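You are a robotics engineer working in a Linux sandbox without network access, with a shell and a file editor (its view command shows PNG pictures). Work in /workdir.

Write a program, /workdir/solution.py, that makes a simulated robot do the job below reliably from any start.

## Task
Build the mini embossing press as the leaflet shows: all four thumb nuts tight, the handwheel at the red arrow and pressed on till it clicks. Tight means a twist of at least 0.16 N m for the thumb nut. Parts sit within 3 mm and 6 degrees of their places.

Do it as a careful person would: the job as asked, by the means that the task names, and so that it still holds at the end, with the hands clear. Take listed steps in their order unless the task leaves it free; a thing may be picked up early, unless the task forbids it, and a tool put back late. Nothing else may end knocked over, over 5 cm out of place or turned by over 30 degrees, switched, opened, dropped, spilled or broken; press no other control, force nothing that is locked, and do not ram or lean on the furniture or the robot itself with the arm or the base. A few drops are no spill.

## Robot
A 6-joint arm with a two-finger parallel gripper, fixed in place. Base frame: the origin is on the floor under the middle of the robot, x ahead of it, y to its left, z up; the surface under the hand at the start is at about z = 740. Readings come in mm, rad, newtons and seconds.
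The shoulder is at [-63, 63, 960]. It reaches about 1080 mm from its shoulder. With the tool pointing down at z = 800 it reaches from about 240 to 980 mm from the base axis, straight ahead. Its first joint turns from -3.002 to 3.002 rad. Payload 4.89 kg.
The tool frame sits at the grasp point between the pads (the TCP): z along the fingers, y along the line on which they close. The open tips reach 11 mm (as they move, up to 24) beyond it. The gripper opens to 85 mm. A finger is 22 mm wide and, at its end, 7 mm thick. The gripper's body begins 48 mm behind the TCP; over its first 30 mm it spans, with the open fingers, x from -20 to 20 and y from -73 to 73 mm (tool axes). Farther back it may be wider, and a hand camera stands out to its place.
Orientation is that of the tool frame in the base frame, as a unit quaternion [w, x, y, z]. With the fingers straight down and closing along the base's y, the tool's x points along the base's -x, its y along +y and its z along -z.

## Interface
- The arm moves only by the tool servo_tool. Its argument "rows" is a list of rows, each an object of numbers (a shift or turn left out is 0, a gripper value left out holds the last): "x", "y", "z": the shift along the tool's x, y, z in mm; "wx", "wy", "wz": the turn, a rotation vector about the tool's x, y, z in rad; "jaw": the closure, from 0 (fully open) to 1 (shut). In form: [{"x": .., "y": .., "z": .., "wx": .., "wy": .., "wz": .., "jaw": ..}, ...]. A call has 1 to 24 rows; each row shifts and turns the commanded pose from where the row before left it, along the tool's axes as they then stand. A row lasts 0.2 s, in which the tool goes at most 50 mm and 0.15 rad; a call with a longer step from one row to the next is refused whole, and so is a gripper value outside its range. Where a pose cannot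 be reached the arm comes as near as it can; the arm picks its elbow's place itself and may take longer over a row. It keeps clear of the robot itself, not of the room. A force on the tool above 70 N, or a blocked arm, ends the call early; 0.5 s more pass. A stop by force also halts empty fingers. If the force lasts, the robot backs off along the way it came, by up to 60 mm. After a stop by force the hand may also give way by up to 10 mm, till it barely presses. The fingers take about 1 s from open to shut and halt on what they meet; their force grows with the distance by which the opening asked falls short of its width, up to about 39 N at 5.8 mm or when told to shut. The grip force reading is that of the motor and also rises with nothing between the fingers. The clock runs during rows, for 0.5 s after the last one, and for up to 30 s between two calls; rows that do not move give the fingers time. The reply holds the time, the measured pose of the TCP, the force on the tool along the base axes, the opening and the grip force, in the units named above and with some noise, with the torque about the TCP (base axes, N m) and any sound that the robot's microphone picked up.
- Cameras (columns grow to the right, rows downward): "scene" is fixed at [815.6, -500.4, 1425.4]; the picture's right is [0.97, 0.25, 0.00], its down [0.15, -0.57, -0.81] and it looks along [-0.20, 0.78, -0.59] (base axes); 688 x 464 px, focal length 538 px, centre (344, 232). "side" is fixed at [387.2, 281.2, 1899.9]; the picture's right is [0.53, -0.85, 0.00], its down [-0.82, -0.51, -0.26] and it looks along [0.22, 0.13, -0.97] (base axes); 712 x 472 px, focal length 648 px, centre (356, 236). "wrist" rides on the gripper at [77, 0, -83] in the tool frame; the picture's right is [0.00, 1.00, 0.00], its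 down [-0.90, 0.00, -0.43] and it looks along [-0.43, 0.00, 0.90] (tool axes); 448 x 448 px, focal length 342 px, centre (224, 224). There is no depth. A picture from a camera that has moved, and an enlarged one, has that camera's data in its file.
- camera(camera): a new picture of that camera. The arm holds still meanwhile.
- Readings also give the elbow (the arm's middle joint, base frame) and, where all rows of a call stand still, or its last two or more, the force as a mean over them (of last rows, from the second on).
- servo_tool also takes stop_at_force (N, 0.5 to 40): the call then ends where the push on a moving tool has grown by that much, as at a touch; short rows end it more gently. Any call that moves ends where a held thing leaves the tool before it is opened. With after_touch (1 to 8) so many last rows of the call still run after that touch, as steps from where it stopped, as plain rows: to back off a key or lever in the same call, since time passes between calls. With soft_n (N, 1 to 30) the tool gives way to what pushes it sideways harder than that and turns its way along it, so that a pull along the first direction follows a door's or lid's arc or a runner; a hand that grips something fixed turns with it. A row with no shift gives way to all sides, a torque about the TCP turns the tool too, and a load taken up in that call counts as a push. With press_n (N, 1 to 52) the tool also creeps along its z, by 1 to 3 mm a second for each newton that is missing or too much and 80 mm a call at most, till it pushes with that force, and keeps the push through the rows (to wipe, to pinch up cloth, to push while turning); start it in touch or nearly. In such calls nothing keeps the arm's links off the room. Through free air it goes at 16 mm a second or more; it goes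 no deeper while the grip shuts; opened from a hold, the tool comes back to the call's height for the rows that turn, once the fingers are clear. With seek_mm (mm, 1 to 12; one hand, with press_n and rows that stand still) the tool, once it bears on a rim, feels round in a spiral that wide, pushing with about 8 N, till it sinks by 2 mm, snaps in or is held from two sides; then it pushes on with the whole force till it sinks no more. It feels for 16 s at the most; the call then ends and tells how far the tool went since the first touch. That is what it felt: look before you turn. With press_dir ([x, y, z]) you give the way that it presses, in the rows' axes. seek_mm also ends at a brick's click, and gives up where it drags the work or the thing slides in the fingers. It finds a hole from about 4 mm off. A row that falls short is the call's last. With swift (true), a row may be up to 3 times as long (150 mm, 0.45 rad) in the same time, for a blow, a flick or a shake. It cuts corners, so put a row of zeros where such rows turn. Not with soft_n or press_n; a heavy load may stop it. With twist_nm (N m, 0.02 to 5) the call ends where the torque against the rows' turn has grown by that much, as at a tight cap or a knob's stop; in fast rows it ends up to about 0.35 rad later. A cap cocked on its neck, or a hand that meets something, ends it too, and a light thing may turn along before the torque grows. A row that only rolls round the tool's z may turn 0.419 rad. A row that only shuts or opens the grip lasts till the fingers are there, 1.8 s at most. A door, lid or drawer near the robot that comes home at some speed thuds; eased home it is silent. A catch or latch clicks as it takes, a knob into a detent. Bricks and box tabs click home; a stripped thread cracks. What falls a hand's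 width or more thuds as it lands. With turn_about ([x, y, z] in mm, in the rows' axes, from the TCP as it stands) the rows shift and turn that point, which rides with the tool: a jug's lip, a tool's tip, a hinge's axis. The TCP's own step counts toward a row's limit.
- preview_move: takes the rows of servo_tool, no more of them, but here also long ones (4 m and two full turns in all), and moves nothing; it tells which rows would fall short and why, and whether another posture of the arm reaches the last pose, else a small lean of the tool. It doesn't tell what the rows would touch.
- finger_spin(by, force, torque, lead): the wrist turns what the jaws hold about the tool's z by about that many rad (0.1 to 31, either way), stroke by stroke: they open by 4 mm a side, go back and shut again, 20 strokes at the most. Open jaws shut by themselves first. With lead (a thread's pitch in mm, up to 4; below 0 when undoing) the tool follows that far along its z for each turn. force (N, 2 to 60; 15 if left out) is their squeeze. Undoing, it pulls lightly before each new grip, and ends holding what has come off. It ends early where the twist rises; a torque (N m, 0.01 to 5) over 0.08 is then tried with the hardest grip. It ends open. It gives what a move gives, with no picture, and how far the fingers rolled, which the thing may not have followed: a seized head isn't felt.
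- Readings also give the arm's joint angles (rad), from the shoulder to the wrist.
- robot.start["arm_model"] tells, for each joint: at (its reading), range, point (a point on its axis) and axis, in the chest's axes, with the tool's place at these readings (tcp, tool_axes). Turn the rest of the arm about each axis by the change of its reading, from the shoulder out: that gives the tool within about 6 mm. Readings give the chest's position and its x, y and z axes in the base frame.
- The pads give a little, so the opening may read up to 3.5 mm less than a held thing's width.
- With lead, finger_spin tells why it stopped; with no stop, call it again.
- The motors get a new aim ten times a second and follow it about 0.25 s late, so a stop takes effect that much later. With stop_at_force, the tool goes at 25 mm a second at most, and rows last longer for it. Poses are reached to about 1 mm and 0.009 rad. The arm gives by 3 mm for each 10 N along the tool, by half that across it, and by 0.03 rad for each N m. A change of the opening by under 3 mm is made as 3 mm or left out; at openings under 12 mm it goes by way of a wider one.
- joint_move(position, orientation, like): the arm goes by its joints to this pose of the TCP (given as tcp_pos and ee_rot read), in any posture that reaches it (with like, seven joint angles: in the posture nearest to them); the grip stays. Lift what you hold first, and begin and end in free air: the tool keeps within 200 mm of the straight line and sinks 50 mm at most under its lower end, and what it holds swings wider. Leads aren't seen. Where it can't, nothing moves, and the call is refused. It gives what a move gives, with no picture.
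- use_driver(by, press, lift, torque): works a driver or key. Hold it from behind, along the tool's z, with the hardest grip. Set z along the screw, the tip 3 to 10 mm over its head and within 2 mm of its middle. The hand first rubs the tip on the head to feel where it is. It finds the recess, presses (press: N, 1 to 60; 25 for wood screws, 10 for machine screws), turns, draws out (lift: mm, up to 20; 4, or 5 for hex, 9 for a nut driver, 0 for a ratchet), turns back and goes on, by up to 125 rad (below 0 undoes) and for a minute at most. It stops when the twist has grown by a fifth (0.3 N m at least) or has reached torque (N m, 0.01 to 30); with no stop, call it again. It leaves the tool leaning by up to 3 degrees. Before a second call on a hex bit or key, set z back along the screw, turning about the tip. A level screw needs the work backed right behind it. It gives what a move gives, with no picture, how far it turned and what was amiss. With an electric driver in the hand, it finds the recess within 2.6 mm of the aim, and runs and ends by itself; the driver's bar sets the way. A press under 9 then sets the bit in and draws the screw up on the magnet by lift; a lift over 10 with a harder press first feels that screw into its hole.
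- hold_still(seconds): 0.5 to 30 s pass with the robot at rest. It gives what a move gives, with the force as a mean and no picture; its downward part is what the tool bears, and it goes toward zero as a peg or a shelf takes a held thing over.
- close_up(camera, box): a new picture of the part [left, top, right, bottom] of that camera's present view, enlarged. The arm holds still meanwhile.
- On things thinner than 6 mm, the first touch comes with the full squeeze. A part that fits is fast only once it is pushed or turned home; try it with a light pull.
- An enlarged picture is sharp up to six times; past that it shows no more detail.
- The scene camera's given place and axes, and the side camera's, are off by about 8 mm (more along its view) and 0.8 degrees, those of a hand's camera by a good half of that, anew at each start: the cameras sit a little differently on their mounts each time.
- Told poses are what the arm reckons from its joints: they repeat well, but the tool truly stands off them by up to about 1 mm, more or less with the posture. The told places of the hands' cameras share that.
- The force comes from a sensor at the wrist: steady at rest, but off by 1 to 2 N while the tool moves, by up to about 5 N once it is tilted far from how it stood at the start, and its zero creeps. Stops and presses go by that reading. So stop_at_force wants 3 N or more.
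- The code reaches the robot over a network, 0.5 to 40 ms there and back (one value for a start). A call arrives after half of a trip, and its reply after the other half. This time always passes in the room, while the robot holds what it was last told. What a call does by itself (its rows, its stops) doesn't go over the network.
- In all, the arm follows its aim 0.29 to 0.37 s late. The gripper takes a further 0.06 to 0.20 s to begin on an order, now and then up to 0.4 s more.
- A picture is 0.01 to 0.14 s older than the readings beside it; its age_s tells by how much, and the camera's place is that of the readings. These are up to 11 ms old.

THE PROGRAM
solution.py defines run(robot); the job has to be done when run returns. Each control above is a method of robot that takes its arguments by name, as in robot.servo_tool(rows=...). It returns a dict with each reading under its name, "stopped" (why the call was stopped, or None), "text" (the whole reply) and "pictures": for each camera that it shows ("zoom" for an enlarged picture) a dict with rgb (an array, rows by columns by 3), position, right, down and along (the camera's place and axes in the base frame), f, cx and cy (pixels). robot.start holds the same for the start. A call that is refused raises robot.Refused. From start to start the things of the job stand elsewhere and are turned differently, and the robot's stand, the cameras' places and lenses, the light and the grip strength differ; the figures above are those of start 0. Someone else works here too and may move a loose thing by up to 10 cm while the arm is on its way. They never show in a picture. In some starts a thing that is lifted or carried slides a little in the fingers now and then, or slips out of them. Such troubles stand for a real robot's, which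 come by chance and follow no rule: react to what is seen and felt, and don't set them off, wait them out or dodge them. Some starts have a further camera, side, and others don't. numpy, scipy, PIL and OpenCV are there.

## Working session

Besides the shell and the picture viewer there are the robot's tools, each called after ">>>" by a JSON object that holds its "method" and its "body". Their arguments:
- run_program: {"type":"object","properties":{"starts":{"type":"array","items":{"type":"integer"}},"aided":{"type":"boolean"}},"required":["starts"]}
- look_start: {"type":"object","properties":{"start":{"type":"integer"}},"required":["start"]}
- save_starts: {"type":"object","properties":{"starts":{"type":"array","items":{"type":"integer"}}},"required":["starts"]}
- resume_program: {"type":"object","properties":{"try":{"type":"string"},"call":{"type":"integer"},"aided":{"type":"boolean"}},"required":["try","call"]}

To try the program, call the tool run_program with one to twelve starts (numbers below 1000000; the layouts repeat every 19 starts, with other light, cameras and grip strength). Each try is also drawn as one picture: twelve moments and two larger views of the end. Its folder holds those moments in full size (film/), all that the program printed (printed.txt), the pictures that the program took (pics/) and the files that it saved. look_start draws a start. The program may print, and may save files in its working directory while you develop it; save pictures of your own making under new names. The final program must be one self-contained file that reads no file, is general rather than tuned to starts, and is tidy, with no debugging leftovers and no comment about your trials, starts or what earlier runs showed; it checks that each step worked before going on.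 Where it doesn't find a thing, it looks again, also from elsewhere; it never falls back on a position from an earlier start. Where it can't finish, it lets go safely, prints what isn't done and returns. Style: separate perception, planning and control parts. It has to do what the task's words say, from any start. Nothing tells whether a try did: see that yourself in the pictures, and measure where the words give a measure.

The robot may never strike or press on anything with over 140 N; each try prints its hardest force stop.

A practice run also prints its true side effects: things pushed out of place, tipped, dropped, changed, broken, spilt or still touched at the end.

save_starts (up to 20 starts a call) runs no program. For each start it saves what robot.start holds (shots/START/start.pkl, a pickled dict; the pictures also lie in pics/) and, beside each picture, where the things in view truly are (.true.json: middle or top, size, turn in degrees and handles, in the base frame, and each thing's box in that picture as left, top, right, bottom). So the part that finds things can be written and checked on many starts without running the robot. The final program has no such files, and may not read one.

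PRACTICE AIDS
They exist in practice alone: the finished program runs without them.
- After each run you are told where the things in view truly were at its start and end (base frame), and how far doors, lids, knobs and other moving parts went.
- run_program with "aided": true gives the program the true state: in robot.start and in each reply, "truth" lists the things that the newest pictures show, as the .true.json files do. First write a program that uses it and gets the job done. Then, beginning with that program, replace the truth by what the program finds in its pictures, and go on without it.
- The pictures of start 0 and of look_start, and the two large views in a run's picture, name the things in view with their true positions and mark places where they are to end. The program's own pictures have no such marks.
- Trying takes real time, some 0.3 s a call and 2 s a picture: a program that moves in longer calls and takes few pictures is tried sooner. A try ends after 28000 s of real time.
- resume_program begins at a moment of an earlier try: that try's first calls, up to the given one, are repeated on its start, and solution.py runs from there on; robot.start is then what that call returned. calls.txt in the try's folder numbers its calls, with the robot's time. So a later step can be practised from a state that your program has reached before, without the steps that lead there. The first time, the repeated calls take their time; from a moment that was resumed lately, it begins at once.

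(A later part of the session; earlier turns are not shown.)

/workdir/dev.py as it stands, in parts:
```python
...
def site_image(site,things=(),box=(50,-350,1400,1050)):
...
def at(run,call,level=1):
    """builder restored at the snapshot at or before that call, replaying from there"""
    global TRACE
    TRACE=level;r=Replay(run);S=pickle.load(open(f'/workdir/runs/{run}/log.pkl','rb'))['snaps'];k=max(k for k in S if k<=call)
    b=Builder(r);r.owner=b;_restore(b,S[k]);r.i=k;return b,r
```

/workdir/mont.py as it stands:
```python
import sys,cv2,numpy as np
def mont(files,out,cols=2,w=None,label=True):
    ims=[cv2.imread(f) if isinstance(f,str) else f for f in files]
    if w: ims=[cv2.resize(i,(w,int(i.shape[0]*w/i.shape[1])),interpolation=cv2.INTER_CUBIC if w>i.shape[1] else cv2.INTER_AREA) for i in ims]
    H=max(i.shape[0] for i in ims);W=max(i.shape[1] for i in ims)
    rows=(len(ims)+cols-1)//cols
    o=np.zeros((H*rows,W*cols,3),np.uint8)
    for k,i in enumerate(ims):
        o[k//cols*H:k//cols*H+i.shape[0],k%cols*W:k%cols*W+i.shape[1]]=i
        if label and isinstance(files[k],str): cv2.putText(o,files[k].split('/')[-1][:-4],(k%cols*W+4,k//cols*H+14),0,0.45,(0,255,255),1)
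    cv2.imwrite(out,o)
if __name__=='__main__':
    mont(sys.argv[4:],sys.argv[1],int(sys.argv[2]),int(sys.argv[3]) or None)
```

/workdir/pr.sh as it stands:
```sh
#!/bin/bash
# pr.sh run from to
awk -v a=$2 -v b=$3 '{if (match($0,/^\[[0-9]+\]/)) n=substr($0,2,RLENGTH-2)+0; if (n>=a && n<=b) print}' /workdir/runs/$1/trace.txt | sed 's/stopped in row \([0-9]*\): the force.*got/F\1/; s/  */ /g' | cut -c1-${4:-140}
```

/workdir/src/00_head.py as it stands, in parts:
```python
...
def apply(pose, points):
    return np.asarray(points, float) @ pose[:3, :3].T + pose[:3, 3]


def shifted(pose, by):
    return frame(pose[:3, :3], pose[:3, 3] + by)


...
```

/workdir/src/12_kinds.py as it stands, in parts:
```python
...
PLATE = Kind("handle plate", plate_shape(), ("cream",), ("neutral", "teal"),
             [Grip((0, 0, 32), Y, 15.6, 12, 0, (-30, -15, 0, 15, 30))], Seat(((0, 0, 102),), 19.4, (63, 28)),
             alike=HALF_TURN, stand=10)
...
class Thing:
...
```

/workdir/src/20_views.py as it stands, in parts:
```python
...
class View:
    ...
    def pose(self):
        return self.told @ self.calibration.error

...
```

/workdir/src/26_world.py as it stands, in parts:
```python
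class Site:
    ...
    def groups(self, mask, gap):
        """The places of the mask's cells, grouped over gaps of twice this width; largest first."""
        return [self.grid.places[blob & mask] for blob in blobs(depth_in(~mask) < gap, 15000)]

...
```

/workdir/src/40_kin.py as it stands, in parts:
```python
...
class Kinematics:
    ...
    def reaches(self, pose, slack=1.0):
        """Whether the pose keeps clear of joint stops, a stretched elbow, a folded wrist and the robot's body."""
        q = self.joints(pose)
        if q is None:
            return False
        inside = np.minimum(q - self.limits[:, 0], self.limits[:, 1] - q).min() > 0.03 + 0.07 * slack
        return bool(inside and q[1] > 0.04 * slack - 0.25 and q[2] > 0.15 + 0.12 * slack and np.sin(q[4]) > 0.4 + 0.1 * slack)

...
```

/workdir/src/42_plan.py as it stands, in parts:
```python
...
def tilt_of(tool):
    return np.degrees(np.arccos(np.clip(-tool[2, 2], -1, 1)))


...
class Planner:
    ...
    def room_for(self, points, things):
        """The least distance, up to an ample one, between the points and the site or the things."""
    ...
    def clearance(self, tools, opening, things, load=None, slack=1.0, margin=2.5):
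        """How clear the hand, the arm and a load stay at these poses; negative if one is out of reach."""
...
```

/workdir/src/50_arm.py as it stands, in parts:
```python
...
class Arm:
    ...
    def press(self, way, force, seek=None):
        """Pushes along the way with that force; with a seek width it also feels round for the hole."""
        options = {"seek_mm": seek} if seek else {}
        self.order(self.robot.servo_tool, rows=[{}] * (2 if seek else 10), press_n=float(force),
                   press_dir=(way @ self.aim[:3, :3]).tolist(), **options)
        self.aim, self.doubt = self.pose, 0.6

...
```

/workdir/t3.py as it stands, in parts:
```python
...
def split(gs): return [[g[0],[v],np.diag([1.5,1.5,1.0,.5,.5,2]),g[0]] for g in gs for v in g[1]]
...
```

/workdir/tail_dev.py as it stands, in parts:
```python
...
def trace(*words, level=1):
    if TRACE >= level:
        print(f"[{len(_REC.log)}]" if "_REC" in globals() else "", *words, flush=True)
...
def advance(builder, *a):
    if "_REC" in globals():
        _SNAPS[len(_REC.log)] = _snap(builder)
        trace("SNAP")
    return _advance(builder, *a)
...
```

```bash
cd /workdir && cat > t47.py <<'E'
from dev import *
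import dev
b,r=at('029_start113',610)
try: advance(b,PLATE,1)
except (End,Setback) as e: print('over',e,r.i)
p,w,load,start=b.planner,b.world,b.load,b.arm.aim
def room(*poses): return p.clearance(poses,b.arm.width,w.things,load,0)
print('start',start[:3,3],tilt_of(start),room(start), 'press',w.press.pose[:3,3])
for h in (0,5,10,20,40,60,80,120,170):
    t=shifted(start,h*Z); sk=apply(t@load.pose,load.shape.skin)
    print(h,round(room(t),1),'load-site',p.room_for(sk,[]),'load-press',p.room_for(sk,[w.press]), 'hand',p.clearance([t],b.arm.width,w.things,None,0),p.kinematics.reaches(t,0.5))
im=site_image(w.site,w.things+[Thing(PLATE,start@load.pose)]);cv2.imwrite('v/a.png',im[200:900,400:1100])
E
python t47.py
```

```text
handle plate [763. 346. 771.] [-0.12 -0.1   0.99] tilt 9 w 15.6 34 cost 0.9 fit [  0.   0. 102.]
  recheck [-0.5  0.3 -0.4 -0.  -0.4  0.1] 0.96
  recheck [-0.1 -0.  -0.2 -0.1 -0.   0. ] 0.92
  width 16.0 of 15.6
  hold [ 0.35  0.24  0.3  -0.04 -0.12  0.2 ] 0.88
over there is no free route 624
start [755.39 349.26 836.13] 9.243241361636818 10.472324 press [699.89 494.57 738.86]
0 10.5 load-site 20.0 load-press 10.472324 hand 17.5 True
5 6.7 load-site 20.0 load-press 6.6758537 hand 17.5 True
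10 3.9 load-site 20.0 load-press 3.940506 hand 17.5 True
20 3.9 load-site 20.0 load-press 3.9298859 hand 17.5 True
40 15.9 load-site 20.0 load-press 15.8808365 hand 17.5 True
60 17.5 load-site 20.0 load-press 20.0 hand 17.5 True
80 17.5 load-site 20.0 load-press 20.0 hand 17.5 True
120 17.5 load-site 20.0 load-press 20.0 hand 17.5 True
170 17.5 load-site 20.0 load-press 20.0 hand 17.5 True
```

```bash
cd /workdir && grep -n "does not go on" runs/029_start117/trace.txt; n=$(grep -B3 "does not go on" runs/029_start117/trace.txt | head -1 | sed 's/^\[\([0-9]*\)\].*/\1/'); ./pr.sh 029_start117 $((n-45)) $((n+190)) 150 | grep -v "SNAP\|width\|recheck\|F[0-9]" | head -90
```

```text
215:Setback: the bearing cap does not go on.
248:Setback: the bearing cap does not go on.
282:Setback: the bearing cap does not go on.
[449] sits [-1.2 -1.1 0.6 0. -0.9 -2. ] 0.62 base [-0.1 0.1 -0.2 -0. ]
[449] == short idle roller done at 752.7
[450] LOSE [568. 442. 738.] -45 by [-42. -60. 0. 0. 0. -14.]
[454] FOUND [568. 442. 738.] -45
[458] bearing cap [322. 483. 756.] [0. 0.01 1. ] tilt 0 w 75.7 85 cost 3.4 fit [66. 0. 93.]
[467] hold [-0.27 0.03 1.03 0.05 -0.13 -0.08] 0.94
[473] hold [-0.11 0. 0.12 0.09 0.82 0.17] 0.89
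[473] base 628 [-0.06 -0.06 0.17 -0.01 0.02 0.07] 0.65
[476] hold [ 0. -0.01 0. 0.03 -0.07 0.04] 0.88
[476] base 516 [ 0.03 0.07 -0.12 -0.01 0.01 0.09] 0.68
[478] hold [-0.32 -0.02 0.34 -0.05 0.23 -0.11] 0.77
[478] slide short 11.8 force [-0.3 0. 0.5] off [ 0.9 -0.1 11.8 -0.3 -0.2 -0.3]
[479] stop: stopped in row 2: it sank and bears again, or is held from two sides; the commanded pose is now the measured one [615.5 397.2 854.2] [-0.8
[481] hold [ 0.11 -0.01 -0.12 0.04 -0.1 0.06] 0.76
[481] slide short 11.9 force [ 0.3 -0.1 0.3] off [ 0. 0. 11.9 0. 0.1 -0.1]
[482] stop: stopped in row 2: it sank and bears again, or is held from two sides; the commanded pose is now the measured one [615.3 395.4 854. ] [-0.1
[484] hold [-0.12 -0.07 0.13 -0.02 -0.09 -0.01] 0.78
[484] slide short 11.6 force [-0.4 0.7 0.4] off [ 0. 0. 11.6 0. 0. 0. ]
[485] stop: stopped in row 2: it sank and bears again, or is held from two sides; the commanded pose is now the measured one [615.3 397.2 854.3] [-0.4
[487] hold [ 0.16 0.06 -0.19 0.11 0.11 0.06] 0.74
[487] slide short 12.1 force [-0.2 -0.5 0.1] off [ 0.1 0. 12.1 0. -0. -0.1]
[488] stop: stopped in row 2: it sank and bears again, or is held from two sides; the commanded pose is now the measured one [615.1 395.6 854.1] [-0.7
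[490] hold [-0.17 -0.04 0.18 -0.03 0.02 -0.01] 0.77
[490] slide short 11.7 force [0.4 1. 0.2] off [ 0.1 -0.1 11.7 0.1 -0.1 0. ]
Setback: the bearing cap does not go on.
[499] hold [ 0.4 0.1 -0.34 -0.14 0.25 0.01] 0.92
[501] hold [-0.01 -0.04 0.06 0. -0.3 0.04] 0.9
[510] bearing cap [760. 416. 747.] [-0.01 0.01 1. ] tilt 1 w 75.7 85 cost 3.4 fit [66. 0. 93.]
[519] hold [-0.11 -0.01 0.48 0.3 0.74 0.29] 0.89
[524] hold [ 0.1 -0.01 -0.1 0.16 -0.61 0.18] 0.91
[524] base 623 [ 0.12 -0.23 0.12 -0.01 0.02 0.08] 0.66
[527] hold [ 0.07 0.03 -0.06 0.06 0.24 0.08] 0.9
[527] base 535 [ 0.08 0.14 -0.12 -0.01 0.01 0.02] 0.64
[530] hold [-0.35 -0.13 0.36 -0.01 -0.39 -0.05] 0.8
[530] slide short 11.5 force [-0.1 0.3 0.7] off [ 0.3 0.2 11.5 0.3 0.1 -0.2]
[531] stop: stopped in row 2: it sank and bears again, or is held from two sides; the commanded pose is now the measured one [615.9 396.4 853.1] [ 0.2
[533] hold [ 0.17 0.06 -0.19 0.16 -0.16 0.09] 0.81
[533] slide short 11.6 force [-0.4 0. -0.1] off [ 0.1 -0.1 11.6 0. 0.1 -0. ]
[534] stop: stopped in row 2: it sank and bears again, or is held from two sides; the commanded pose is now the measured one [615.5 395.3 853.1] [-0.6
[536] hold [-0.13 -0.06 0.14 -0.02 0.31 -0.01] 0.82
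[536] slide short 11.5 force [0.6 0.2 0.2] off [ 0. 0. 11.5 -0. -0.1 -0. ]
[537] stop: stopped in row 2: it sank and bears again, or is held from two sides; the commanded pose is now the measured one [616.1 396.2 853.3] [-0.1
[539] hold [ 0.09 0.04 -0.1 0.04 -0.06 0.03] 0.79
[539] slide short 11.8 force [-0.2 -0.2 -0.1] off [ 0. 0. 11.8 0. 0. 0. ]
[540] stop: stopped in row 2: it sank and bears again, or is held from two sides; the commanded pose is now the measured one [615. 395.5 853.2] [-0.8 
[542] hold [-0.06 -0.04 0.06 -0. 0.11 -0.03] 0.81
[542] slide short 11.6 force [0.6 0.2 0.7] off [ 0.5 -0.5 11.6 0. 0. 0. ]
Setback: the bearing cap does not go on.
[551] hold [ 0.45 0.17 -0.32 -0.4 0.42 -0.23] 0.87
[553] hold [ 0.07 -0.05 -0.02 -0.16 -0.61 -0.14] 0.91
[564] astray bearing cap [(array([704., 527., 747.]), array([-0., 0., 1.]), np.False_)]
[564] bearing cap [704. 527. 747.] [-0. 0. 1.] tilt 0 w 75.7 85 cost 3.4 fit [66. 0. 93.]
[573] hold [-0.83 0.02 0.69 0.09 -0.05 -0.19] 0.92
[578] hold [ 0.04 0.03 -0.04 -0.02 -0.57 0.01] 0.93
[578] base 631 [ 0.25 0.11 -0.17 -0.01 0.01 -0.03] 0.65
[581] hold [ 0.06 -0.01 -0.07 0.02 0.03 0.02] 0.93
[581] base 522 [ 0.25 0. -0.1 -0.02 0. 0.07] 0.65
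[583] hold [-0.27 -0.09 0.28 -0.02 -0.08 -0.02] 0.76
[583] slide short 11.6 force [-0.1 -0.1 0.9] off [ 0.3 0.2 11.6 0. -0.1 0. ]
[584] stop: stopped in row 2: it sank and bears again, or is held from two sides; the commanded pose is now the measured one [615.4 397.1 853.6] [ 0. 
[586] hold [ 0.07 0.02 -0.09 0.25 0.09 0.19] 0.79
[586] slide short 11.9 force [-0.1 0.1 0.4] off [ 0.1 -0.1 11.9 0. 0. 0. ]
[587] stop: stopped in row 2: it sank and bears again, or is held from two sides; the commanded pose is now the measured one [615.3 395. 853.5] [-1. -
[589] hold [-0.12 -0.01 0.14 -0.04 -0.12 -0.03] 0.81
[589] slide short 11.6 force [-0.4 0.1 0.9] off [ 0. 0. 11.6 0. 0. 0. ]
[590] stop: stopped in row 2: it sank and bears again, or is held from two sides; the commanded pose is now the measured one [615.4 397.1 853.6] [-0.6
[592] hold [ 0.1 0.01 -0.12 0.04 0.13 0.03] 0.77
[592] slide short 11.9 force [-0.1 -0.2 0.4] off [ 0. 0. 11.9 0. 0. 0. ]
[593] stop: stopped in row 2: it sank and bears again, or is held from two sides; the commanded pose is now the measured one [615. 395.2 853.4] [-0.5 
[595] hold [-0.1 -0.02 0.12 -0.09 -0.09 -0.07] 0.81
[595] slide short 11.5 force [-0.3 0.3 0.3] off [ 0. 0.1 11.5 0. 0. 0. ]
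Setback: the bearing cap does not go on.
[604] hold [ 0.28 0.11 -0.25 0.09 0.85 0.13] 0.9
[606] hold [ 0.03 -0.04 0.03 0.17 -0.32 0.07] 0.89
[616] bearing cap [322. 635. 756.] [-0.01 0.01 1. ] tilt 1 w 75.7 85 cost 3.4 fit [66. 0. 93.]
[625] hold [ 0.64 -0.02 -0.24 0.33 -0.91 0.21] 0.93
[629] hold [-0.02 0.04 0.05 0.02 0.26 -0.1 ] 0.93
[629] base 631 [ 0.2 0.07 -0.06 -0.01 0.02 0.04] 0.65
[632] hold [-0.01 0.01 -0.01 0.05 0.24 0.03] 0.92
[632] base 526 [-0.03 0.07 -0.15 -0.02 0.01 0.05] 0.66
[634] hold [-0.11 -0.03 0.12 -0.03 0.1 -0.04] 0.88
[634] slide short 23.9 force [-0.6 -0.1 1. ] off [-0.1 0.7 23.9 0. 0.2 -0.2]
[635] stop: stopped in row 2: it sank and bears again, or is held from two sides; the commanded pose is now the measured one [616.1 395.4 852.8] [-1. 
[637] hold [-0.21 -0.07 0.23 0.14 0.05 0.13] 0.78
[637] slide short 11.8 force [-0.3 0.1 0.7] off [ 0.2 0. 11.8 0. 0. 0. ]
[638] stop: stopped in row 2: it sank and bears again, or is held from two sides; the commanded pose is now the measured one [616.7 395.8 840.3] [-0.5
[639] slide short -0.8 force [-1.2 -1.1 4.4] off [ 0.1 -0.1 -0.8 -0. -0.1 -0. ]
[643] sits [ 0.2 0.5 -0.3 -0.2 0.2 -0. ] 0.85 base [ 0.2 -0.3 0.1 0.1]
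[647] bearing cap [704. 527. 747.] [-0. -0.01 1. ] tilt 0 w 75.7 85 cost 3.4 fit [-66. 0. 93.]
[656] hold [-0.67 0.02 0.98 0.19 0.07 -0.14] 0.9
```

```bash
cd /workdir && cat src/12_kinds.py; cat src/00_head.py
```

```text
@dataclass
class Grip:
    """A way to take a part, in its own axes. The fingers close along a line through the anchor, reach beyond it
    by the depth, and come from above or leaning about that line. With a slide, they hold it nearer a pad's corner."""
    anchor: tuple
    across: np.ndarray
    width: float
    depth: float
    cost: float = 0.0
    leans: tuple = tuple(range(-180, 180, 15))
    slide: float = 0.0


@dataclass
class Seat:
    """How a part goes on: its places in the base's axes, the way it comes from, and distances along that way at
    which it first meets its guides, is looked at first and last, and is let go; it is aimed somewhat beyond."""
    places: tuple
    meets: float
    looks: tuple
    let_go: float = 0.0
    beyond: float = 3.0
    way: np.ndarray = field(default_factory=lambda: Z)
    turns: tuple = None
    steepest: float = 32.0


@dataclass(eq=False)
class Kind:
    """A kind of part. It is spotted by its hue, may rest with any of the ups on top, and looks alike after some turns.

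    It may lie on a stand of some height; crispness is how well its edges show compared to a matt part's.
    Some of it must show the tint.
    """
    name: str
    shape: Shape
    hue: tuple
    colours: tuple
    grips: list
    seat: Seat = None
    ups: tuple = (Z,)
    alike: tuple = (AXES,)
    mark: tuple = None
    axis: np.ndarray = None
    stand: float = 0.0
    crispness: float = 1.0
    tint: tuple = None


def block_grips(height, depths):
    flat = [Grip((0, y, 0), X, 17.75, depth, abs(y) / 8 + k) for y in (0, -14, 14) for k, depth in enumerate(depths)]
    ends = [Grip((0, 0, 0), Y, 75.7, depth, 1.5 + k / 2) for k, depth in enumerate((4.5, 2, -2))]
    return flat + ends + [Grip((0, y, 0), Z, height, depth, 4) for y in (0, -20, 20) for depth in (3, -2)]


HALF_TURN = (AXES, about(Z, 180))
TWELFTHS = tuple(about(Z, heading) for heading in range(0, 360, 30))
NOT_GROUND, GREY, DARK_GREY = ("neutral", "rosy", "teal", "brass"), ("neutral",), ("neutral", "black")
ROLLS = tuple(about(X, angle) for angle in (0, -12, 12))
ROLLER_GRIPS = [Grip((x, 0, 0), roll @ Y, 30, depth, abs(x) / 8, (0,)) for x in (0, -15, 15) for roll, depth in zip(ROLLS, (7, 5, 5))]
FEED_GRIPS = ([Grip((x, 0, 44.5), Y, 51.9, 3.5, abs(x) / 12) for x in (0, -15, 15, -30, 30, -42, 42)]
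              + [Grip((x, y, 55), X, 6, depth, 5, tuple(range(-55, 56, 10)))
                 for x in (-51, 51) for y in (0, -10, 10) for depth in (4, 0, -4)]
              + [Grip((x, y, 44.5), Z, 7, 3, 6) for x in (0, -25, 25) for y in (-21, 21)]
              + [Grip((0, 0, 20), X, 70, 4, 4), Grip((0, 0, 15), Y, 26, 5, 3)])
NUT_GRIPS = ([Grip((0, 0, 2), towards(heading), 26.2, depth, k)
              for heading in range(15, 180, 30) for k, depth in enumerate((4, 1, -2))]
             + [Grip((0, 0, 2), towards(heading), 26.2, -1, 2, (135 * side,), -5 * side)
                for heading in range(15, 180, 30) for side in (1, -1)])

BASE = Kind("base", base_shape(), NOT_GROUND, NOT_GROUND, [Grip((0, 0, 22), Y, 63.4, 3, 0, (-8, 8))],
            mark=((79, 0, 16), "rosy", 180))
FOOT = Kind("foot bearing", block_shape(16.95, (1,)), GREY, DARK_GREY, block_grips(33.9, (-2, -6)),
            Seat(((66, 0, 33), (-66, 0, 33)), 105.4, (148, 113)), (Z, X, -Z, Y), HALF_TURN, tint=("dark",))
LONG = Kind("long drive roller", roller_shape(True), GREY, GREY, ROLLER_GRIPS, Seat(((0, 0, 49.7),), 12, (100, 30), turns=ROLLS),
            axis=X, crispness=0.6)
FEED = Kind("feed table", feed_shape(), ("teal",), ("teal",), FEED_GRIPS,
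            Seat(((0, 45, 16), (0, -45, 16)), 12, (120, 24), 6, 0), (Z, -Z, unit(Y + 0.32 * Z), unit(X + 0.46 * Z)), HALF_TURN)
DOUBLE = Kind("double bearing", block_shape(16.95, (1, -1)), ("rosy",), ("rosy",), block_grips(33.9, (-3, -6)),
              Seat(((66, 0, 67), (-66, 0, 67)), 71.4, (114, 79)), (Z, X, Y), HALF_TURN + (about(X, 180), about(Y, 180)))
IDLE = Kind("short idle roller", roller_shape(False), GREY, GREY, ROLLER_GRIPS,
            Seat(((0, 0, 84),), 12, (67, 30), turns=tuple(turn @ roll for turn in HALF_TURN for roll in ROLLS)),
            alike=HALF_TURN, axis=X, crispness=0.6)
CAP = Kind("bearing cap", block_shape(9, (-1,)), GREY, DARK_GREY, block_grips(18, (4, 1)),
           Seat(((66, 0, 93), (-66, 0, 93)), 37.4, (80, 45)), (Z, X, -Z), HALF_TURN, tint=("dark",))
PLATE = Kind("handle plate", plate_shape(), ("cream",), ("neutral", "teal"),
             [Grip((0, 0, 32), Y, 15.6, 12, 0, (-30, -15, 0, 15, 30))], Seat(((0, 0, 102),), 19.4, (63, 28)),
             alike=HALF_TURN, stand=10)
NUT = Kind("thumb nut", nut_shape(), ("brass",), ("brass",),
           NUT_GRIPS, Seat(tuple(POSTS + 116 * Z), 12.9, (70, 35), 7, steepest=5), (Z, towards(15), -Z), TWELFTHS, axis=Z)
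WHEEL = Kind("handwheel", wheel_shape(), ("rosy",), ("rosy", "neutral"),
             [Grip((0, 0, 19), towards(heading), 23.6, 7, 0, (-30, 30)) for heading in range(0, 180, 30)],
             Seat(((91.5, 0, 49.4),), 15, (75, 40), 0, 3, X, tuple(about(Y, 90) @ turn for turn in TWELFTHS), 61),
             mark=((33, 0, 28), "neutral", 5), axis=Z)
HANDLE_GRIP = Grip((0, 0, 134), Y, 15.6, 12, 0, (0,))

ORDER = (FOOT, LONG, FEED, DOUBLE, IDLE, CAP, PLATE, NUT, WHEEL)
LOOKALIKES = ((PLATE,), (WHEEL,), (FEED,), (IDLE, LONG), (DOUBLE,), (FOOT, CAP), (NUT,))
TABLE_HEIGHT, MAT_THICKNESS = 740.0, 8.0
THREAD_PITCH, NUT_TORQUE = 1.25, 0.25


@dataclass(eq=False)
class Thing:
    kind: Kind
    pose: np.ndarray
    shape: Shape = None

    def __post_init__(self):
        self.shape = self.shape or self.kind.shape

    @property
    def centre(self):
        return apply(self.pose, self.shape.middle)


def spun_towards(pose, axis, wanted):
    """The pose turned about its own axis till it is as near as can be to the wanted orientation."""
    x, y, z, w = Rotation.from_matrix(pose[:3, :3].T @ wanted[:3, :3]).as_quat()
    return pose @ frame(about(axis, 2 * np.degrees(np.arctan2(axis @ [x, y, z], w))))
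"""Builds the mini embossing press as its leaflet shows.

Parts of this file: models, perception, planning, control, and the job itself.
Lengths are in mm, angles in degrees unless named otherwise, poses are 4x4 matrices.
"""
import functools
import itertools
from dataclasses import dataclass, field

import cv2
import numpy as np
from scipy import ndimage
from scipy.spatial.transform import Rotation

X, Y, Z = AXES = np.eye(3)
inv = np.linalg.inv
norm = np.linalg.norm


def unit(vectors):
    return vectors / np.maximum(norm(vectors, axis=-1, keepdims=True), 1e-9)


def frame(turn=AXES, place=(0, 0, 0)):
    pose = np.eye(4)
    pose[:3, :3], pose[:3, 3] = turn, place
    return pose


def about(axis, degrees):
    return Rotation.from_rotvec(np.radians(degrees) * np.asarray(axis, float)).as_matrix()


def turn_of(matrix):
    """The rotation vector of a rotation or pose, in degrees."""
    return np.degrees(Rotation.from_matrix(matrix[:3, :3]).as_rotvec())


def heading_of(vector):
    return np.degrees(np.arctan2(vector[1], vector[0]))


def towards(heading):
    return np.array([np.cos(np.radians(heading)), np.sin(np.radians(heading)), 0.0])


def apply(pose, points):
    return np.asarray(points, float) @ pose[:3, :3].T + pose[:3, 3]


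def shifted(pose, by):
    return frame(pose[:3, :3], pose[:3, 3] + by)


def nudged(pose, step):
    """The pose shifted by step[:3] and turned about its own origin by step[3:], in outer axes."""
    return frame(Rotation.from_rotvec(np.radians(step[3:])).as_matrix() @ pose[:3, :3], pose[:3, 3] + step[:3])


def step_between(start, end):
    """The step that nudges one pose to another."""
    return np.r_[end[:3, 3] - start[:3, 3], turn_of(end[:3, :3] @ start[:3, :3].T)]


def pointing_down(heading, pitch=0.0):
    """Tool axes with the camera behind the heading; a positive pitch raises the camera."""
    return about(Z, heading) @ np.diag([-1.0, 1.0, -1.0]) @ about(Y, pitch)


class Setback(Exception):
    """A step did not work; it may be tried again after a new look, first of all around the place."""

    def __init__(self, text, place=None):
        super().__init__(text)
        self.place = place


def trace(*words, level=1):
    if globals().get("TRACE", 0) >= level:
        print(*words)
```

```bash
cd /workdir && cat t39.py; python t39.py 029_117:448 475 477 636 642 ; sed -n '/^def roller_shape/,/^def feed_shape/p;/^def block_shape/,/^def /p' src/10_shapes.py; grep -n "^D = " -A12 src/10_shapes.py; ./pr.sh 029_start117 405 449 | grep -v "SNAP\|width"
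```

```text
from dev import *
ims=[];last=None
for a in sys.argv[1:]:
    if ':' in a: run,a=a.split(':');run=run if 'start' in run else run.replace('_','_start')
    i=int(a)
    if run!=last: b,r=at(run,max(i,60));last=run
    k=next(k for k in range(i-1,len(r.log)) if r.log[k][0] in('camera','close_up'))
    im=bgr(r.views(b.eyes.calibration,[k])[k]);im=cv2.resize(im,(448,448));cv2.putText(im,run[-3:]+':'+str(k+1),(4,20),0,0.7,(0,255,255),2);ims.append(im)
while len(ims)%3: ims.append(ims[0]*0)
cv2.imwrite('v/a.png',np.vstack([np.hstack(ims[i:i+3]) for i in range(0,len(ims),3)]))
def block_shape(half, notches):
    """A bearing block of this half height, notched on top (1) or beneath (-1)."""
    shape = Shape(2.5)
    kx, ky, kn = D["kx"], D["ky"], D["kn"]
    shape.box((-kx, kx), (-ky, ky), (-half, half), edges=False)
    for a, b in itertools.product((-1, 1), repeat=2):
        shape.line((a * kx, b * ky, -half), (a * kx, b * ky, half), a * X, b * Y)
        shape.line((-kx, a * ky, b * half), (kx, a * ky, b * half), a * Y, b * Z)
        shape.arc((0, a * D["kp"], b * half), b * Z, D["kh"], hole=True)
        for end in (-1, 1):
            shape.line((a * kx, end * kn * (b in notches), b * half), (a * kx, end * ky, b * half), a * X, b * Z)
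        if b in notches:
            shape.line((-kx, a * kn, b * half), (kx, a * kn, b * half), -a * Y, b * Z)
            shape.arc((a * kx, 0, b * (half + D["knz"])), a * X, kn, hole=True, span=(90 + 90 * b, 270 + 90 * b))
    return shape.finish()


def roller_shape(long):
def roller_shape(long):
    shape = Shape()
    shape.rod(0, X, D["rr"], (-D["rx"], D["rx"]), (D["ro"], D["ro"]))
    shape.rod(0, X, D["jr"], (-D["jx"], -D["rx"]), (1, 0))
    shape.rod(0, X, D["jr"], (D["rx"], D["lx"] if long else D["jx"]), (0, 0 if long else 1))
    if long:
        shape.rod(0, X, D["sr"], (D["lx"], D["sx"]), (0, 1))
    return shape.finish()


def feed_shape():
147:D = dict(bx=85, by=75, bz=16, br=3.0, sy=45, sox=40.05, soy=18.05, six=35.3, siy=13.3, sz=28, pr=3.93, pz=107, tr=3.0, tz=121.35, px=66, py=27,
148-         ax0=77.0, ax1=83, aw=7, az=16.05, thr=3.9, thz=119,
149-         kx=8.87, ky=37.85, kh=4.77, kn=6.6, kp=27, kz=16.95, cz=9, knz=0.0,
150-         rr=15, rx=55.8, jr=5.95, jx=76, lx=92, sr=4.9, sx=106, ro=1.0,
151-         fx=35, fy=13, fz=41, tx=54, ty=25.95, tt=48, ex=48, ez=61, to=0.8, ey=25.95,
152-         lpx=78, lpy=40, lpz=6, lph=4.75, hx=33.5, hy=7.8, hz0=28, hz1=37.3, ho=3, hlx=25, hly=6,
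153-         nr=13.55, nz0=-3.55, nz1=7.5, nc=7.9, nh=4.22, ncz=-7.5,
154-         wr=40.0, wz=11, wi=34, ww=3.5, whr=12, whz=27, wp=33, wpr=6, wpz=33.5, wo=0.9, who=1.9, wpo=1, wio=0, wp0=13)
155-
156-
157-def base_shape():
158-    shape = Shape()
159-    shape.box((-D["bx"], D["bx"]), (-D["by"], D["by"]), (0, D["bz"]), D["br"])
[410] table 3 [-0.3 0.1 0.6 0.1 0.4 -0.1] 1.0 0.85
[410] table 3 [-0.2 0.4 0.6 0.4 0.2 0.2] 1.1 0.79
[414] short idle roller [648. 92. 761.] [ 0. -0. 1.] tilt 12 w 30 42 cost 1.6 fit [ 0. 0. 84.]
[417] recheck [-0.4 0.6 -0.3 -0. -0. -0.1] 0.89
[419] recheck [ 0.3 0.1 0.2 -0. -0. 0. ] 0.79
[423] hold [-0.44 -0.09 0.08 -0. -0.43 -0.09] 0.69
[430] hold [ 0.07 0.16 1.41 -0. -1.87 0.24] 0.59
[430] hold [-3.36 0.02 8.1 -0.01 -8.05 -0.1 ] 0.63
[430] base 685 [-0.08 -0.1 0.13 -0.01 0.01 0.1 ] 0.73
[433] hold [-0.24 0.06 0.6 -0.02 -0.65 0.11] 0.6
[433] hold [-0.2 1.88 1.61 0.38 0.98 -2.53] 0.6
[433] hold [-0.22 2.4 -1.42 0.43 -2. -2.95] 0.66
[433] base 684 [ 0.33 -0.12 0.01 -0.06 -0.01 -0.03] 0.65
[435] hold [-0.93 0.21 -0.39 0.04 -0.05 -0.21] 0.56
[435] hold [-1.19 0.36 -1.06 -0. -1.2 -0.34] 0.64
[435] base 725 [ 0.01 0.02 0.09 -0.05 0.02 -0.02] 0.62
[437] hold [ 1.09 -0.06 0.4 0.04 0.48 -0.03] 0.66
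[437] base 691 [-0.03 -0. 0.08 -0.04 0.01 -0.03] 0.69
[438] stop: F24 [566.4 440.8 849.9] [-1. 0.3 -2.6] 29.6
[438] slide short 2.4 force [-1. 0.3 -2.6] off [-0.7 1.1 2.4 -0.3 -0.3 0.1]
[442] sits [-2.7 1.4 1.3 0. -0.7 -0.1] 0.65 base [ 0.2 0.1 -0.2 0. ]
[449] sits [-1.2 -1.1 0.6 0. -0.9 -2. ] 0.62 base [-0.1 0.1 -0.2 -0. ]
[449] == short idle roller done at 752.7
```

View /workdir/v/a.png

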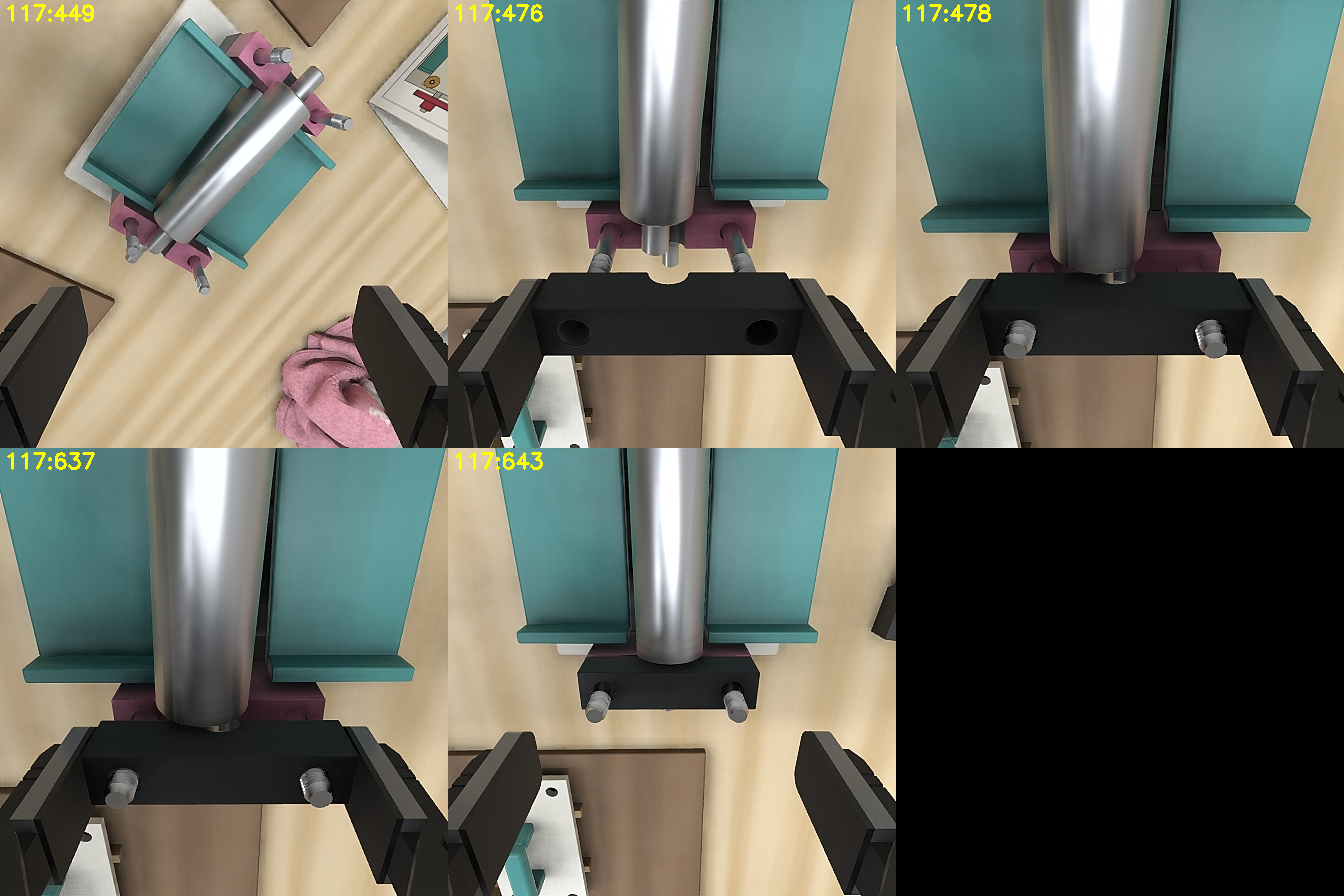

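```bash
cd /workdir && cat src/22_fit.py; python t39.py 029_117:422 429 432 434 436 441
```

```text
@dataclass
class Fit:
    """A fitted pose, the length of the edges that should show, and the share of it that does."""
    pose: np.ndarray
    covariance: np.ndarray
    length: float
    support: float


def equations(shape, pose, view, reach, blockers=(), colours=None, slack=(0.15, 0.03)):
    """Normal equations for the nudge that lays the shape's edges on the picture's, and how well they lie now.

    The slack (mm, degrees) is how far the view as a whole may be off.
    """
    line = outline(shape, pose, view, blockers)
    if len(line.points) < 4:
        return np.zeros((6, 6)), np.zeros(6), 0.0, 0.0
    scale = np.median(norm(line.gains, axis=1))
    reach = max(reach * scale, 1.5)
    offsets, clarity = find_edges(line, reach, view.likeness(*colours) if colours else None)
    noise = np.hypot(0.45, 0.2 * scale)
    weights = line.weights / 3 * clarity / (1 + (offsets / max(noise, 0.45 * reach)) ** 2) ** 2 / noise ** 2
    slopes = line.slopes(pose[:3, 3])
    matrix, vector = slopes.T @ (slopes * weights[:, None]), slopes.T @ (weights * offsets)
    damping = inv(np.eye(6) + matrix * np.repeat(slack, 3) ** 2)
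    hits = line.weights @ (clarity * np.exp(-0.5 * (offsets / (1.5 * noise)) ** 2))
    return damping @ matrix, damping @ vector, hits, line.weights.sum()


def refine(shape, pose, views, doubt, prior=None, blockers=(), colours=None, reaches=(2.0, 1.5, 1.0, 0.7, 0.7)):
    """Gauss-Newton fit of the edges; doubt is a 6x6 root of the covariance about the prior."""
    prior, stiffness = pose if prior is None else prior, inv(doubt @ doubt.T)
    for reach in reaches:
        matrix, vector, hits, total = map(sum, zip(*(equations(shape, pose, v, reach, blockers, colours) for v in views)))
        covariance = inv(matrix + stiffness)
        pose = nudged(pose, covariance @ (vector + stiffness @ step_between(pose, prior)))
    return Fit(pose, covariance, total, hits / max(total, 1.0))


class Relief:
    """How strongly edges of each direction, with a thing's colour on their inner side, show around a place."""

    TURNS = 16

    def __init__(self, view, centre, radius, colours, detail=1.2):
        self.view, self.maps = view, {}
        scale = view.scale(centre)
        self.zoom = min(1.0, detail / scale)
        middle = view.project(centre)
        self.corner = np.clip(middle - 1.3 * scale * radius, 0, view.size - 16).astype(int)
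        end = np.clip(middle + 1.3 * scale * radius, self.corner + 16, view.size).astype(int)
        self.scale = scale * self.zoom

        def cut(image):
            image = image[self.corner[1]:end[1], self.corner[0]:end[0]]
            return cv2.resize(image, None, fx=self.zoom, fy=self.zoom, interpolation=cv2.INTER_AREA)

        image = cv2.GaussianBlur(np.log(cut(view.rgb) + 25), (0, 0), 0.6)
        dx, dy = cv2.Sobel(image, -1, 1, 0, scale=1 / 8), cv2.Sobel(image, -1, 0, 1, scale=1 / 8)
        xx, yy, xy = (dx * dx).sum(2), (dy * dy).sum(2), (dx * dy).sum(2)
        power, angle = xx + yy, 0.5 * np.arctan2(2 * xy, xx - yy)
        normal = np.dstack([np.cos(angle), np.sin(angle)])
        grid = np.dstack(np.mgrid[:len(power), :power.shape[1]][::-1])
        ridge = (power >= sample(power, grid + normal)) & (power > sample(power, grid - normal))
        clarity = ridge * power / (power + 0.03 ** 2 + 4 * np.percentile(power, 30)) * cut(view.clear)
        gate = cut(view.likeness(*colours))
        turns = (np.arange(self.TURNS) * 2 * np.pi / self.TURNS).astype(np.float32)
        facing = np.cos(angle[..., None] - turns)
        gates = [(clarity * (0.1 + 0.9 * sample(gate, grid - side * normal)))[..., None] for side in (1.8, -1.8)]
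        self.sharp = (np.square(np.square(np.square(facing))) * np.where(facing > 0, *gates)).astype(np.float32)

    def rate(self, line, pose, poses, blur):
        """For each of the poses, the length of the outline (taken at pose) that lies on edges, less a toll."""
        if blur not in self.maps:
            sigma = max(blur * self.scale, 0.8)
            spread = np.minimum(cv2.GaussianBlur(self.sharp, (0, 0), sigma) * (2.4 * sigma), 1)
            self.maps[blur] = np.pad(spread, ((1, 1), (1, 1), (0, 0)), constant_values=0.15)
        maps = self.maps[blur]
        local = np.column_stack([apply(inv(pose), line.points), np.ones(len(line.points))]).astype(np.float32)
        seen = ((inv(self.view.pose) @ poses)[:, :3].reshape(-1, 4).astype(np.float32) @ local.T).reshape(len(poses), 3, -1)
        factor = np.float32(self.view.focal * self.zoom) / np.maximum(seen[:, 2], 1)
        offset = ((self.view.centre + 0.5 - self.corner) * self.zoom + 1).astype(np.float32)
        column, row = (np.clip(seen[:, k] * factor + offset[k], 0, maps.shape[1 - k] - 1).astype(np.int32) for k in (0, 1))
        turn = np.round(np.arctan2(line.normals[:, 1], line.normals[:, 0]) * self.TURNS / (2 * np.pi)).astype(np.int32)
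        hits = maps.ravel().take((row * maps.shape[1] + column) * self.TURNS + turn % self.TURNS)
        return (hits - 0.25) @ line.weights.astype(np.float32)


def nudged_many(pose, steps):
    poses = np.tile(pose, (len(steps), 1, 1))
    poses[:, :3, :3] = Rotation.from_rotvec(np.radians(steps[:, 3:])).as_matrix() @ pose[:3, :3]
    poses[:, :3, 3] += steps[:, :3]
    return poses


def search(shape, pose, reliefs, doubt, blockers=(), blurs=(3.0, 1.5, 0.8)):
    """Narrows a cloud of poses, drawn from the doubt, down to the one that suits the edges best."""
    random = np.random.default_rng(0)
    prior, mean, root, whiten = pose, np.zeros(6), doubt, inv(doubt)
    stride = 1 + len(shape.samples) // 450
    for blur in blurs:
        lines = [outline(shape, pose, relief.view, blockers, stride) for relief in reliefs]
        toll = 0.006 * sum(line.weights.sum() for line in lines)
        for _ in range(3):
            steps = mean + random.standard_normal((300, 6)) @ root.T
            poses = nudged_many(prior, steps)
            scores = sum(relief.rate(line, pose, poses, blur) for relief, line in zip(reliefs, lines) if len(line.points))
            best = steps[np.argsort(toll * np.square(steps @ whiten.T).sum(1) - scores)[:24]]
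            mean = best[:10].mean(0)
            root = np.linalg.cholesky(np.cov(best.T) + 0.25 * root @ root.T)
        pose = nudged(prior, mean)
    return pose


def calibrate(sightings, calibration):
    """Finds the hand camera's mounting error and a level thing's pose, which it returns.

    A sighting is a view, the thing's pose in that camera's axes, and its covariance.
    """
    pose = sightings[0][0].pose @ sightings[0][1]
    stiffness = np.diag(np.array([99, 99, 99, 0.05, 0.05, 99, 6, 6, 10, 0.6, 0.6, 0.6]) ** -2.0)
    for tolerance in (999, 999, 30, 10, 5, 5, 5):
        level = np.degrees(np.cross(pose[:3, 2], Z))
        matrix, vector = stiffness.copy(), stiffness @ np.r_[0, 0, 0, level, step_between(calibration.error, frame())]
        for view, seen, covariance in sightings:
            miss, weight = step_between(pose, view.pose @ seen), inv(covariance)
            weight = weight / (1 + miss @ weight @ miss / tolerance ** 2)
            turn = view.told[:3, :3]
            swing = np.radians(np.cross(turn.T, pose[:3, 3] - view.eye).T)
            link = np.column_stack([np.eye(6), -np.block([[turn, swing], [0 * turn, turn]])])
            matrix, vector = matrix + link.T @ weight @ link, vector + link.T @ weight @ miss
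        step = np.linalg.solve(matrix, vector)
        pose, calibration.error = nudged(pose, step[:6]), nudged(calibration.error, step[6:])
    return pose
```

View /workdir/v/a.png

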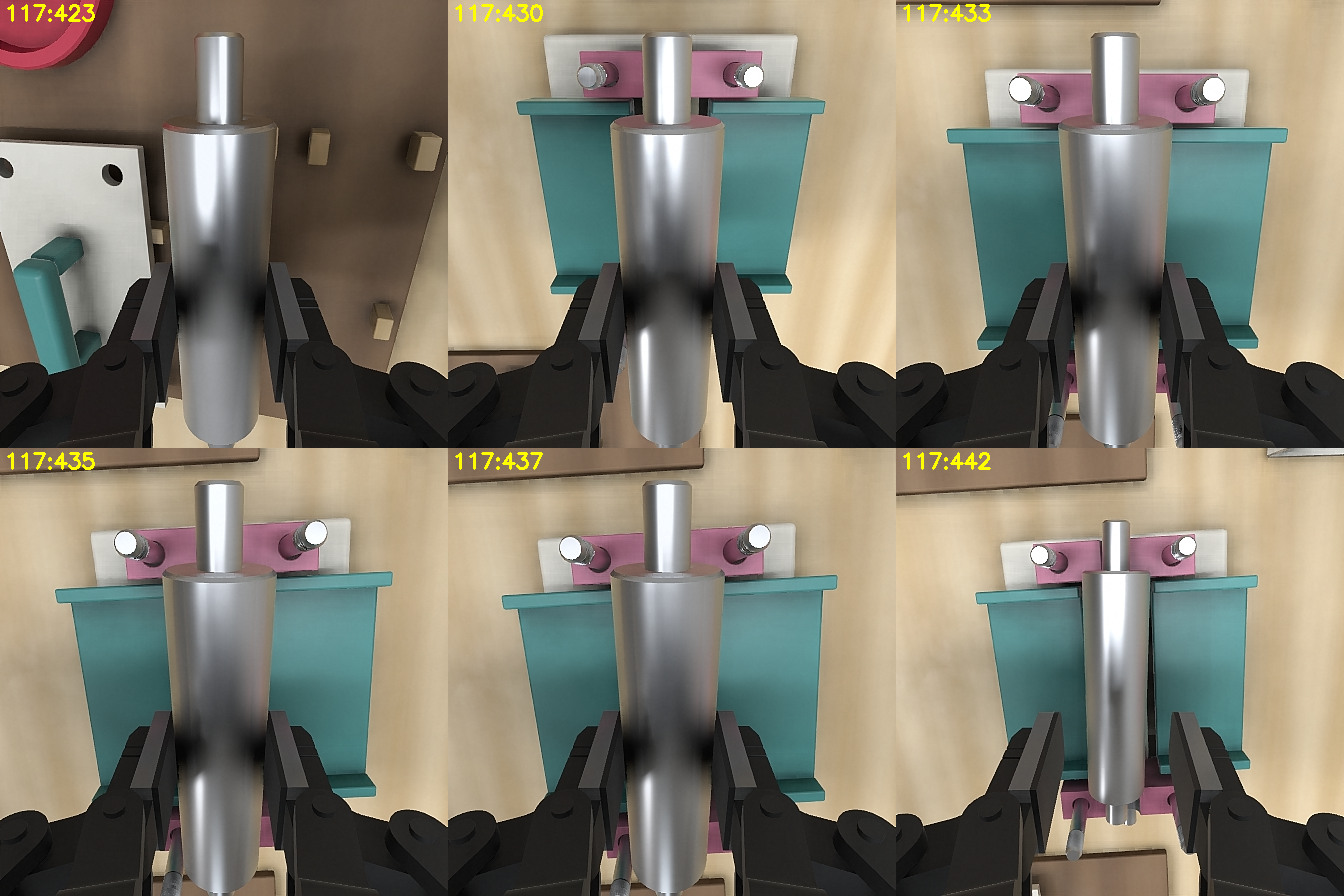

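```bash
cd /workdir && ls runs | tail -60 | tr '\n' ' '; cat > t48.py <<'E'
import glob,re,numpy as np,collections
S=collections.defaultdict(list);wide=[]
for f in sorted(glob.glob('runs/02[3-9]*/trace.txt')):
    kind=None;groups=[]
    for l in open(f):
        m=re.match(r'\[(\d+)\] ([a-z ]+) \[.* tilt ',l)
        if m: kind=m[2]
        m=re.match(r'\[(\d+)\]\s+hold \[(.*)\] (\S+)',l)
        if m:
            e=(np.array(m[2].split(),float),float(m[3]))
            if groups and groups[-1][0]==m[1]: groups[-1][2].append(e)
            else: groups.append((m[1],kind,[e]))
    for c,k,es in groups:
        S[k].append(es[0])
        if len(es)>1: wide.append((f[5:17],c,k,[(np.round(a,1).tolist(),s) for a,s in es]))
for k,v in S.items():
    s=np.array([e[1] for e in v]);d=np.abs([e[0] for e in v])
    print(k,len(v),np.percentile(s,[0,1,5,25,50]).round(2),'step95',np.percentile(d,95,axis=0).round(1),'max',d.max(0).round(1))
for w in wide: print(*w[:3],' | '.join(' '.join(map(str,a))+' :'+str(s) for a,s in w[3]))
E
python t48.py | cut -c1-200; sed -n '/^def locate/,/^def /p;/^def doubt_of/,/^def /p' src/24_find.py
```

```text
016_start0 017_start0 017_start13 018_start2 018_start9 019_start2 019_start4 020_start2 020_start4 021_start2 022_start0 022_start1 022_start10 022_start3 022_start5 022_start6 022_start7 022_start8 022_start9 023_start3 024_start22 024_start23 025_start19 025_start24 025_start28 025_start29 025_start32 025_start37 026_start20 026_start25 026_start26 026_start27 026_start30 026_start31 026_start33 026_start34 026_start35 026_start36 027_start100 027_start101 027_start102 027_start103 027_start104 027_start105 027_start35 027_start36 028_start106 028_start107 028_start108 028_start109 028_start110 028_start111 029_start112 029_start113 029_start114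 029_start115 029_start116 029_start117 029_start118 029_start119 foot bearing 250 [0.73 0.77 0.81 0.87 0.9 ] step95 [0.8 0.3 1.2 0.6 0.6 0.3] max [4.5 0.4 6.4 1.2 5.2 0.6]
long drive roller 99 [0.46 0.53 0.69 0.8  0.83] step95 [1.7 0.3 1.5 0.  1.2 0.5] max [2.4 0.6 3.3 0.  4.  0.8]
feed table 264 [0.65 0.7  0.73 0.81 0.84] step95 [1.7 0.4 1.3 0.4 1.4 0.3] max [4.4 1.3 4.9 1.2 3.8 0.9]
double bearing 257 [0.75 0.8  0.82 0.87 0.89] step95 [0.9 0.2 1.3 0.7 0.8 0.3] max [2.1 0.4 5.  1.3 3.1 0.7]
short idle roller 98 [0.49 0.56 0.63 0.77 0.84] step95 [1.4 0.3 1.4 0.  1.5 0.4] max [2.2 0.5 3.4 0.  1.9 0.5]
bearing cap 254 [0.57 0.64 0.73 0.79 0.85] step95 [1.1 0.2 1.3 0.5 1.9 0.4] max [2.1 0.4 7.8 0.9 5.4 0.8]
handle plate 177 [0.67 0.68 0.75 0.84 0.87] step95 [1.4 0.4 0.7 0.6 0.5 0.1] max [1.6 0.6 8.7 0.8 0.7 0.4]
thumb nut 441 [0.56 0.69 0.83 0.88 0.92] step95 [0.9 0.3 1.3 0.4 1.3 0.1] max [1.5 0.5 2.7 1.2 9.2 0.5]
handwheel 102 [0.47 0.49 0.76 0.81 0.82] step95 [1.  0.3 1.  0.3 0.6 0.2] max [2.1 0.4 1.3 0.6 3.8 0.4]
024_start23/ 527 handwheel -0.0 -0.0 -1.0 -0.5 0.9 0.3 :0.49 | 0.0 -0.0 -1.1 -0.5 1.0 0.3 :0.49 | -0.4 0.0 -0.7 -0.5 -0.5 0.3 :0.51
024_start23/ 530 handwheel 0.1 -0.0 -1.0 -0.3 1.6 0.2 :0.49 | 0.1 -0.0 -1.2 -0.4 1.6 0.2 :0.49 | 0.1 -0.1 -1.1 -0.4 1.7 0.2 :0.49
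024_start23/ 533 handwheel 0.2 0.0 -1.0 -0.3 1.8 0.2 :0.47 | 0.3 -0.0 -1.2 -0.3 1.9 0.2 :0.47 | 0.3 -0.1 -1.1 -0.3 2.1 0.2 :0.47
026_start25/ 364 bearing cap -1.0 -0.2 2.2 0.1 3.2 -0.0 :0.57 | -1.6 -0.2 2.9 0.2 3.3 0.0 :0.57 | -1.6 -0.3 2.9 0.4 3.3 0.2 :0.6
026_start25/ 382 bearing cap -1.8 -0.0 0.1 0.0 0.5 -0.4 :0.6 | -1.9 -0.0 0.2 -0.1 0.5 -0.6 :0.6 | -1.9 0.0 0.2 -0.2 0.5 -0.6 :0.59
026_start26/ 313 short idle roller -1.0 0.1 2.2 0.0 -1.9 0.4 :0.49 | -6.4 -0.4 6.5 -0.0 -11.2 0.3 :0.6 | -6.6 -0.4 8.5 0.0 -8.8 0.3 :0.54
028_start108 175 short idle roller 0.9 0.1 0.3 -0.0 -1.1 0.0 :0.57 | -4.1 0.6 11.7 -0.0 -12.8 0.0 :0.63
028_start109 835 thumb nut 0.6 0.1 0.0 -0.3 -2.7 -0.3 :0.6 | 0.6 0.2 0.1 -0.6 -2.9 -0.6 :0.62 | 0.6 0.2 0.2 -1.0 -2.7 -1.0 :0.62
028_start109 926 thumb nut -0.0 -0.0 0.0 0.2 -0.2 -0.1 :0.62 | 0.6 -0.0 6.1 0.1 16.8 0.1 :0.43 | -8.2 -0.0 19.0 0.7 16.8 -0.4 :0.53
029_start116 653 thumb nut 0.8 0.1 2.1 -0.1 9.2 -0.0 :0.56 | -1.6 -0.0 5.4 -0.2 9.7 0.1 :0.62 | -2.9 0.1 7.1 -0.6 9.8 0.4 :0.64
029_start117 173 long drive roller -1.2 0.3 3.3 0.0 -4.0 0.8 :0.46 | -1.9 -0.1 8.5 0.0 -9.8 0.1 :0.66
029_start117 176 long drive roller -0.0 0.0 0.5 0.0 -0.6 -0.3 :0.53 | -1.8 0.0 1.7 0.0 -0.7 -0.3 :0.49 | -1.6 1.1 7.7 -0.1 -11.4 1.0 :0.58
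029_start117 430 short idle roller 0.1 0.2 1.4 -0.0 -1.9 0.2 :0.59 | -3.4 0.0 8.1 -0.0 -8.0 -0.1 :0.63
029_start117 433 short idle roller -0.2 0.1 0.6 -0.0 -0.6 0.1 :0.6 | -0.2 1.9 1.6 0.4 1.0 -2.5 :0.6 | -0.2 2.4 -1.4 0.4 -2.0 -3.0 :0.66
029_start117 435 short idle roller -0.9 0.2 -0.4 0.0 -0.0 -0.2 :0.56 | -1.2 0.4 -1.1 -0.0 -1.2 -0.3 :0.64
def doubt_of(thing, shift, turn):
    """The doubt about a thing at rest. The base stands level at a known height, and so does a level roller."""
    turn = min(turn, 25 * turn / thing.shape.radius)
    return (shift, shift, 0.3, 0.05, 0.05, turn) if lies_level(thing) else (shift, shift, shift, turn, turn, turn)


def locate(thing, views, things, doubt, axes=AXES, reliefs=None):
def locate(thing, views, things, doubt, axes=AXES, reliefs=None):
    """Fits a thing whose pose is known up to the doubt: mm along, and degrees about, these axes."""
    shape, kind, blockers = thing.shape, thing.kind, bodies_before(thing, views, things)
    reliefs = {} if reliefs is None else reliefs
    for view in views:
        if (view, kind.colours) not in reliefs:
            reliefs[view, kind.colours] = Relief(view, thing.centre, shape.radius + 10 + 3 * max(doubt[:3]), kind.colours)
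    root = np.kron(np.eye(2), axes) * doubt
    pose = search(shape, thing.pose, [reliefs[view, kind.colours] for view in views], root, blockers)
    if kind.mark and shape is kind.shape and doubt[5] > 3:
        pose = turned_to_mark(Thing(kind, pose, shape), views)
    prior = thing.pose if kind.axis is None else spun_towards(thing.pose, kind.axis, pose)
    fit = refine(shape, pose, views, root, prior if norm(turn_of(prior @ inv(pose))) < 90 else pose, blockers, kind.colours)
    fit.support /= kind.crispness
    return fit


def which_roller(thing, views):
```

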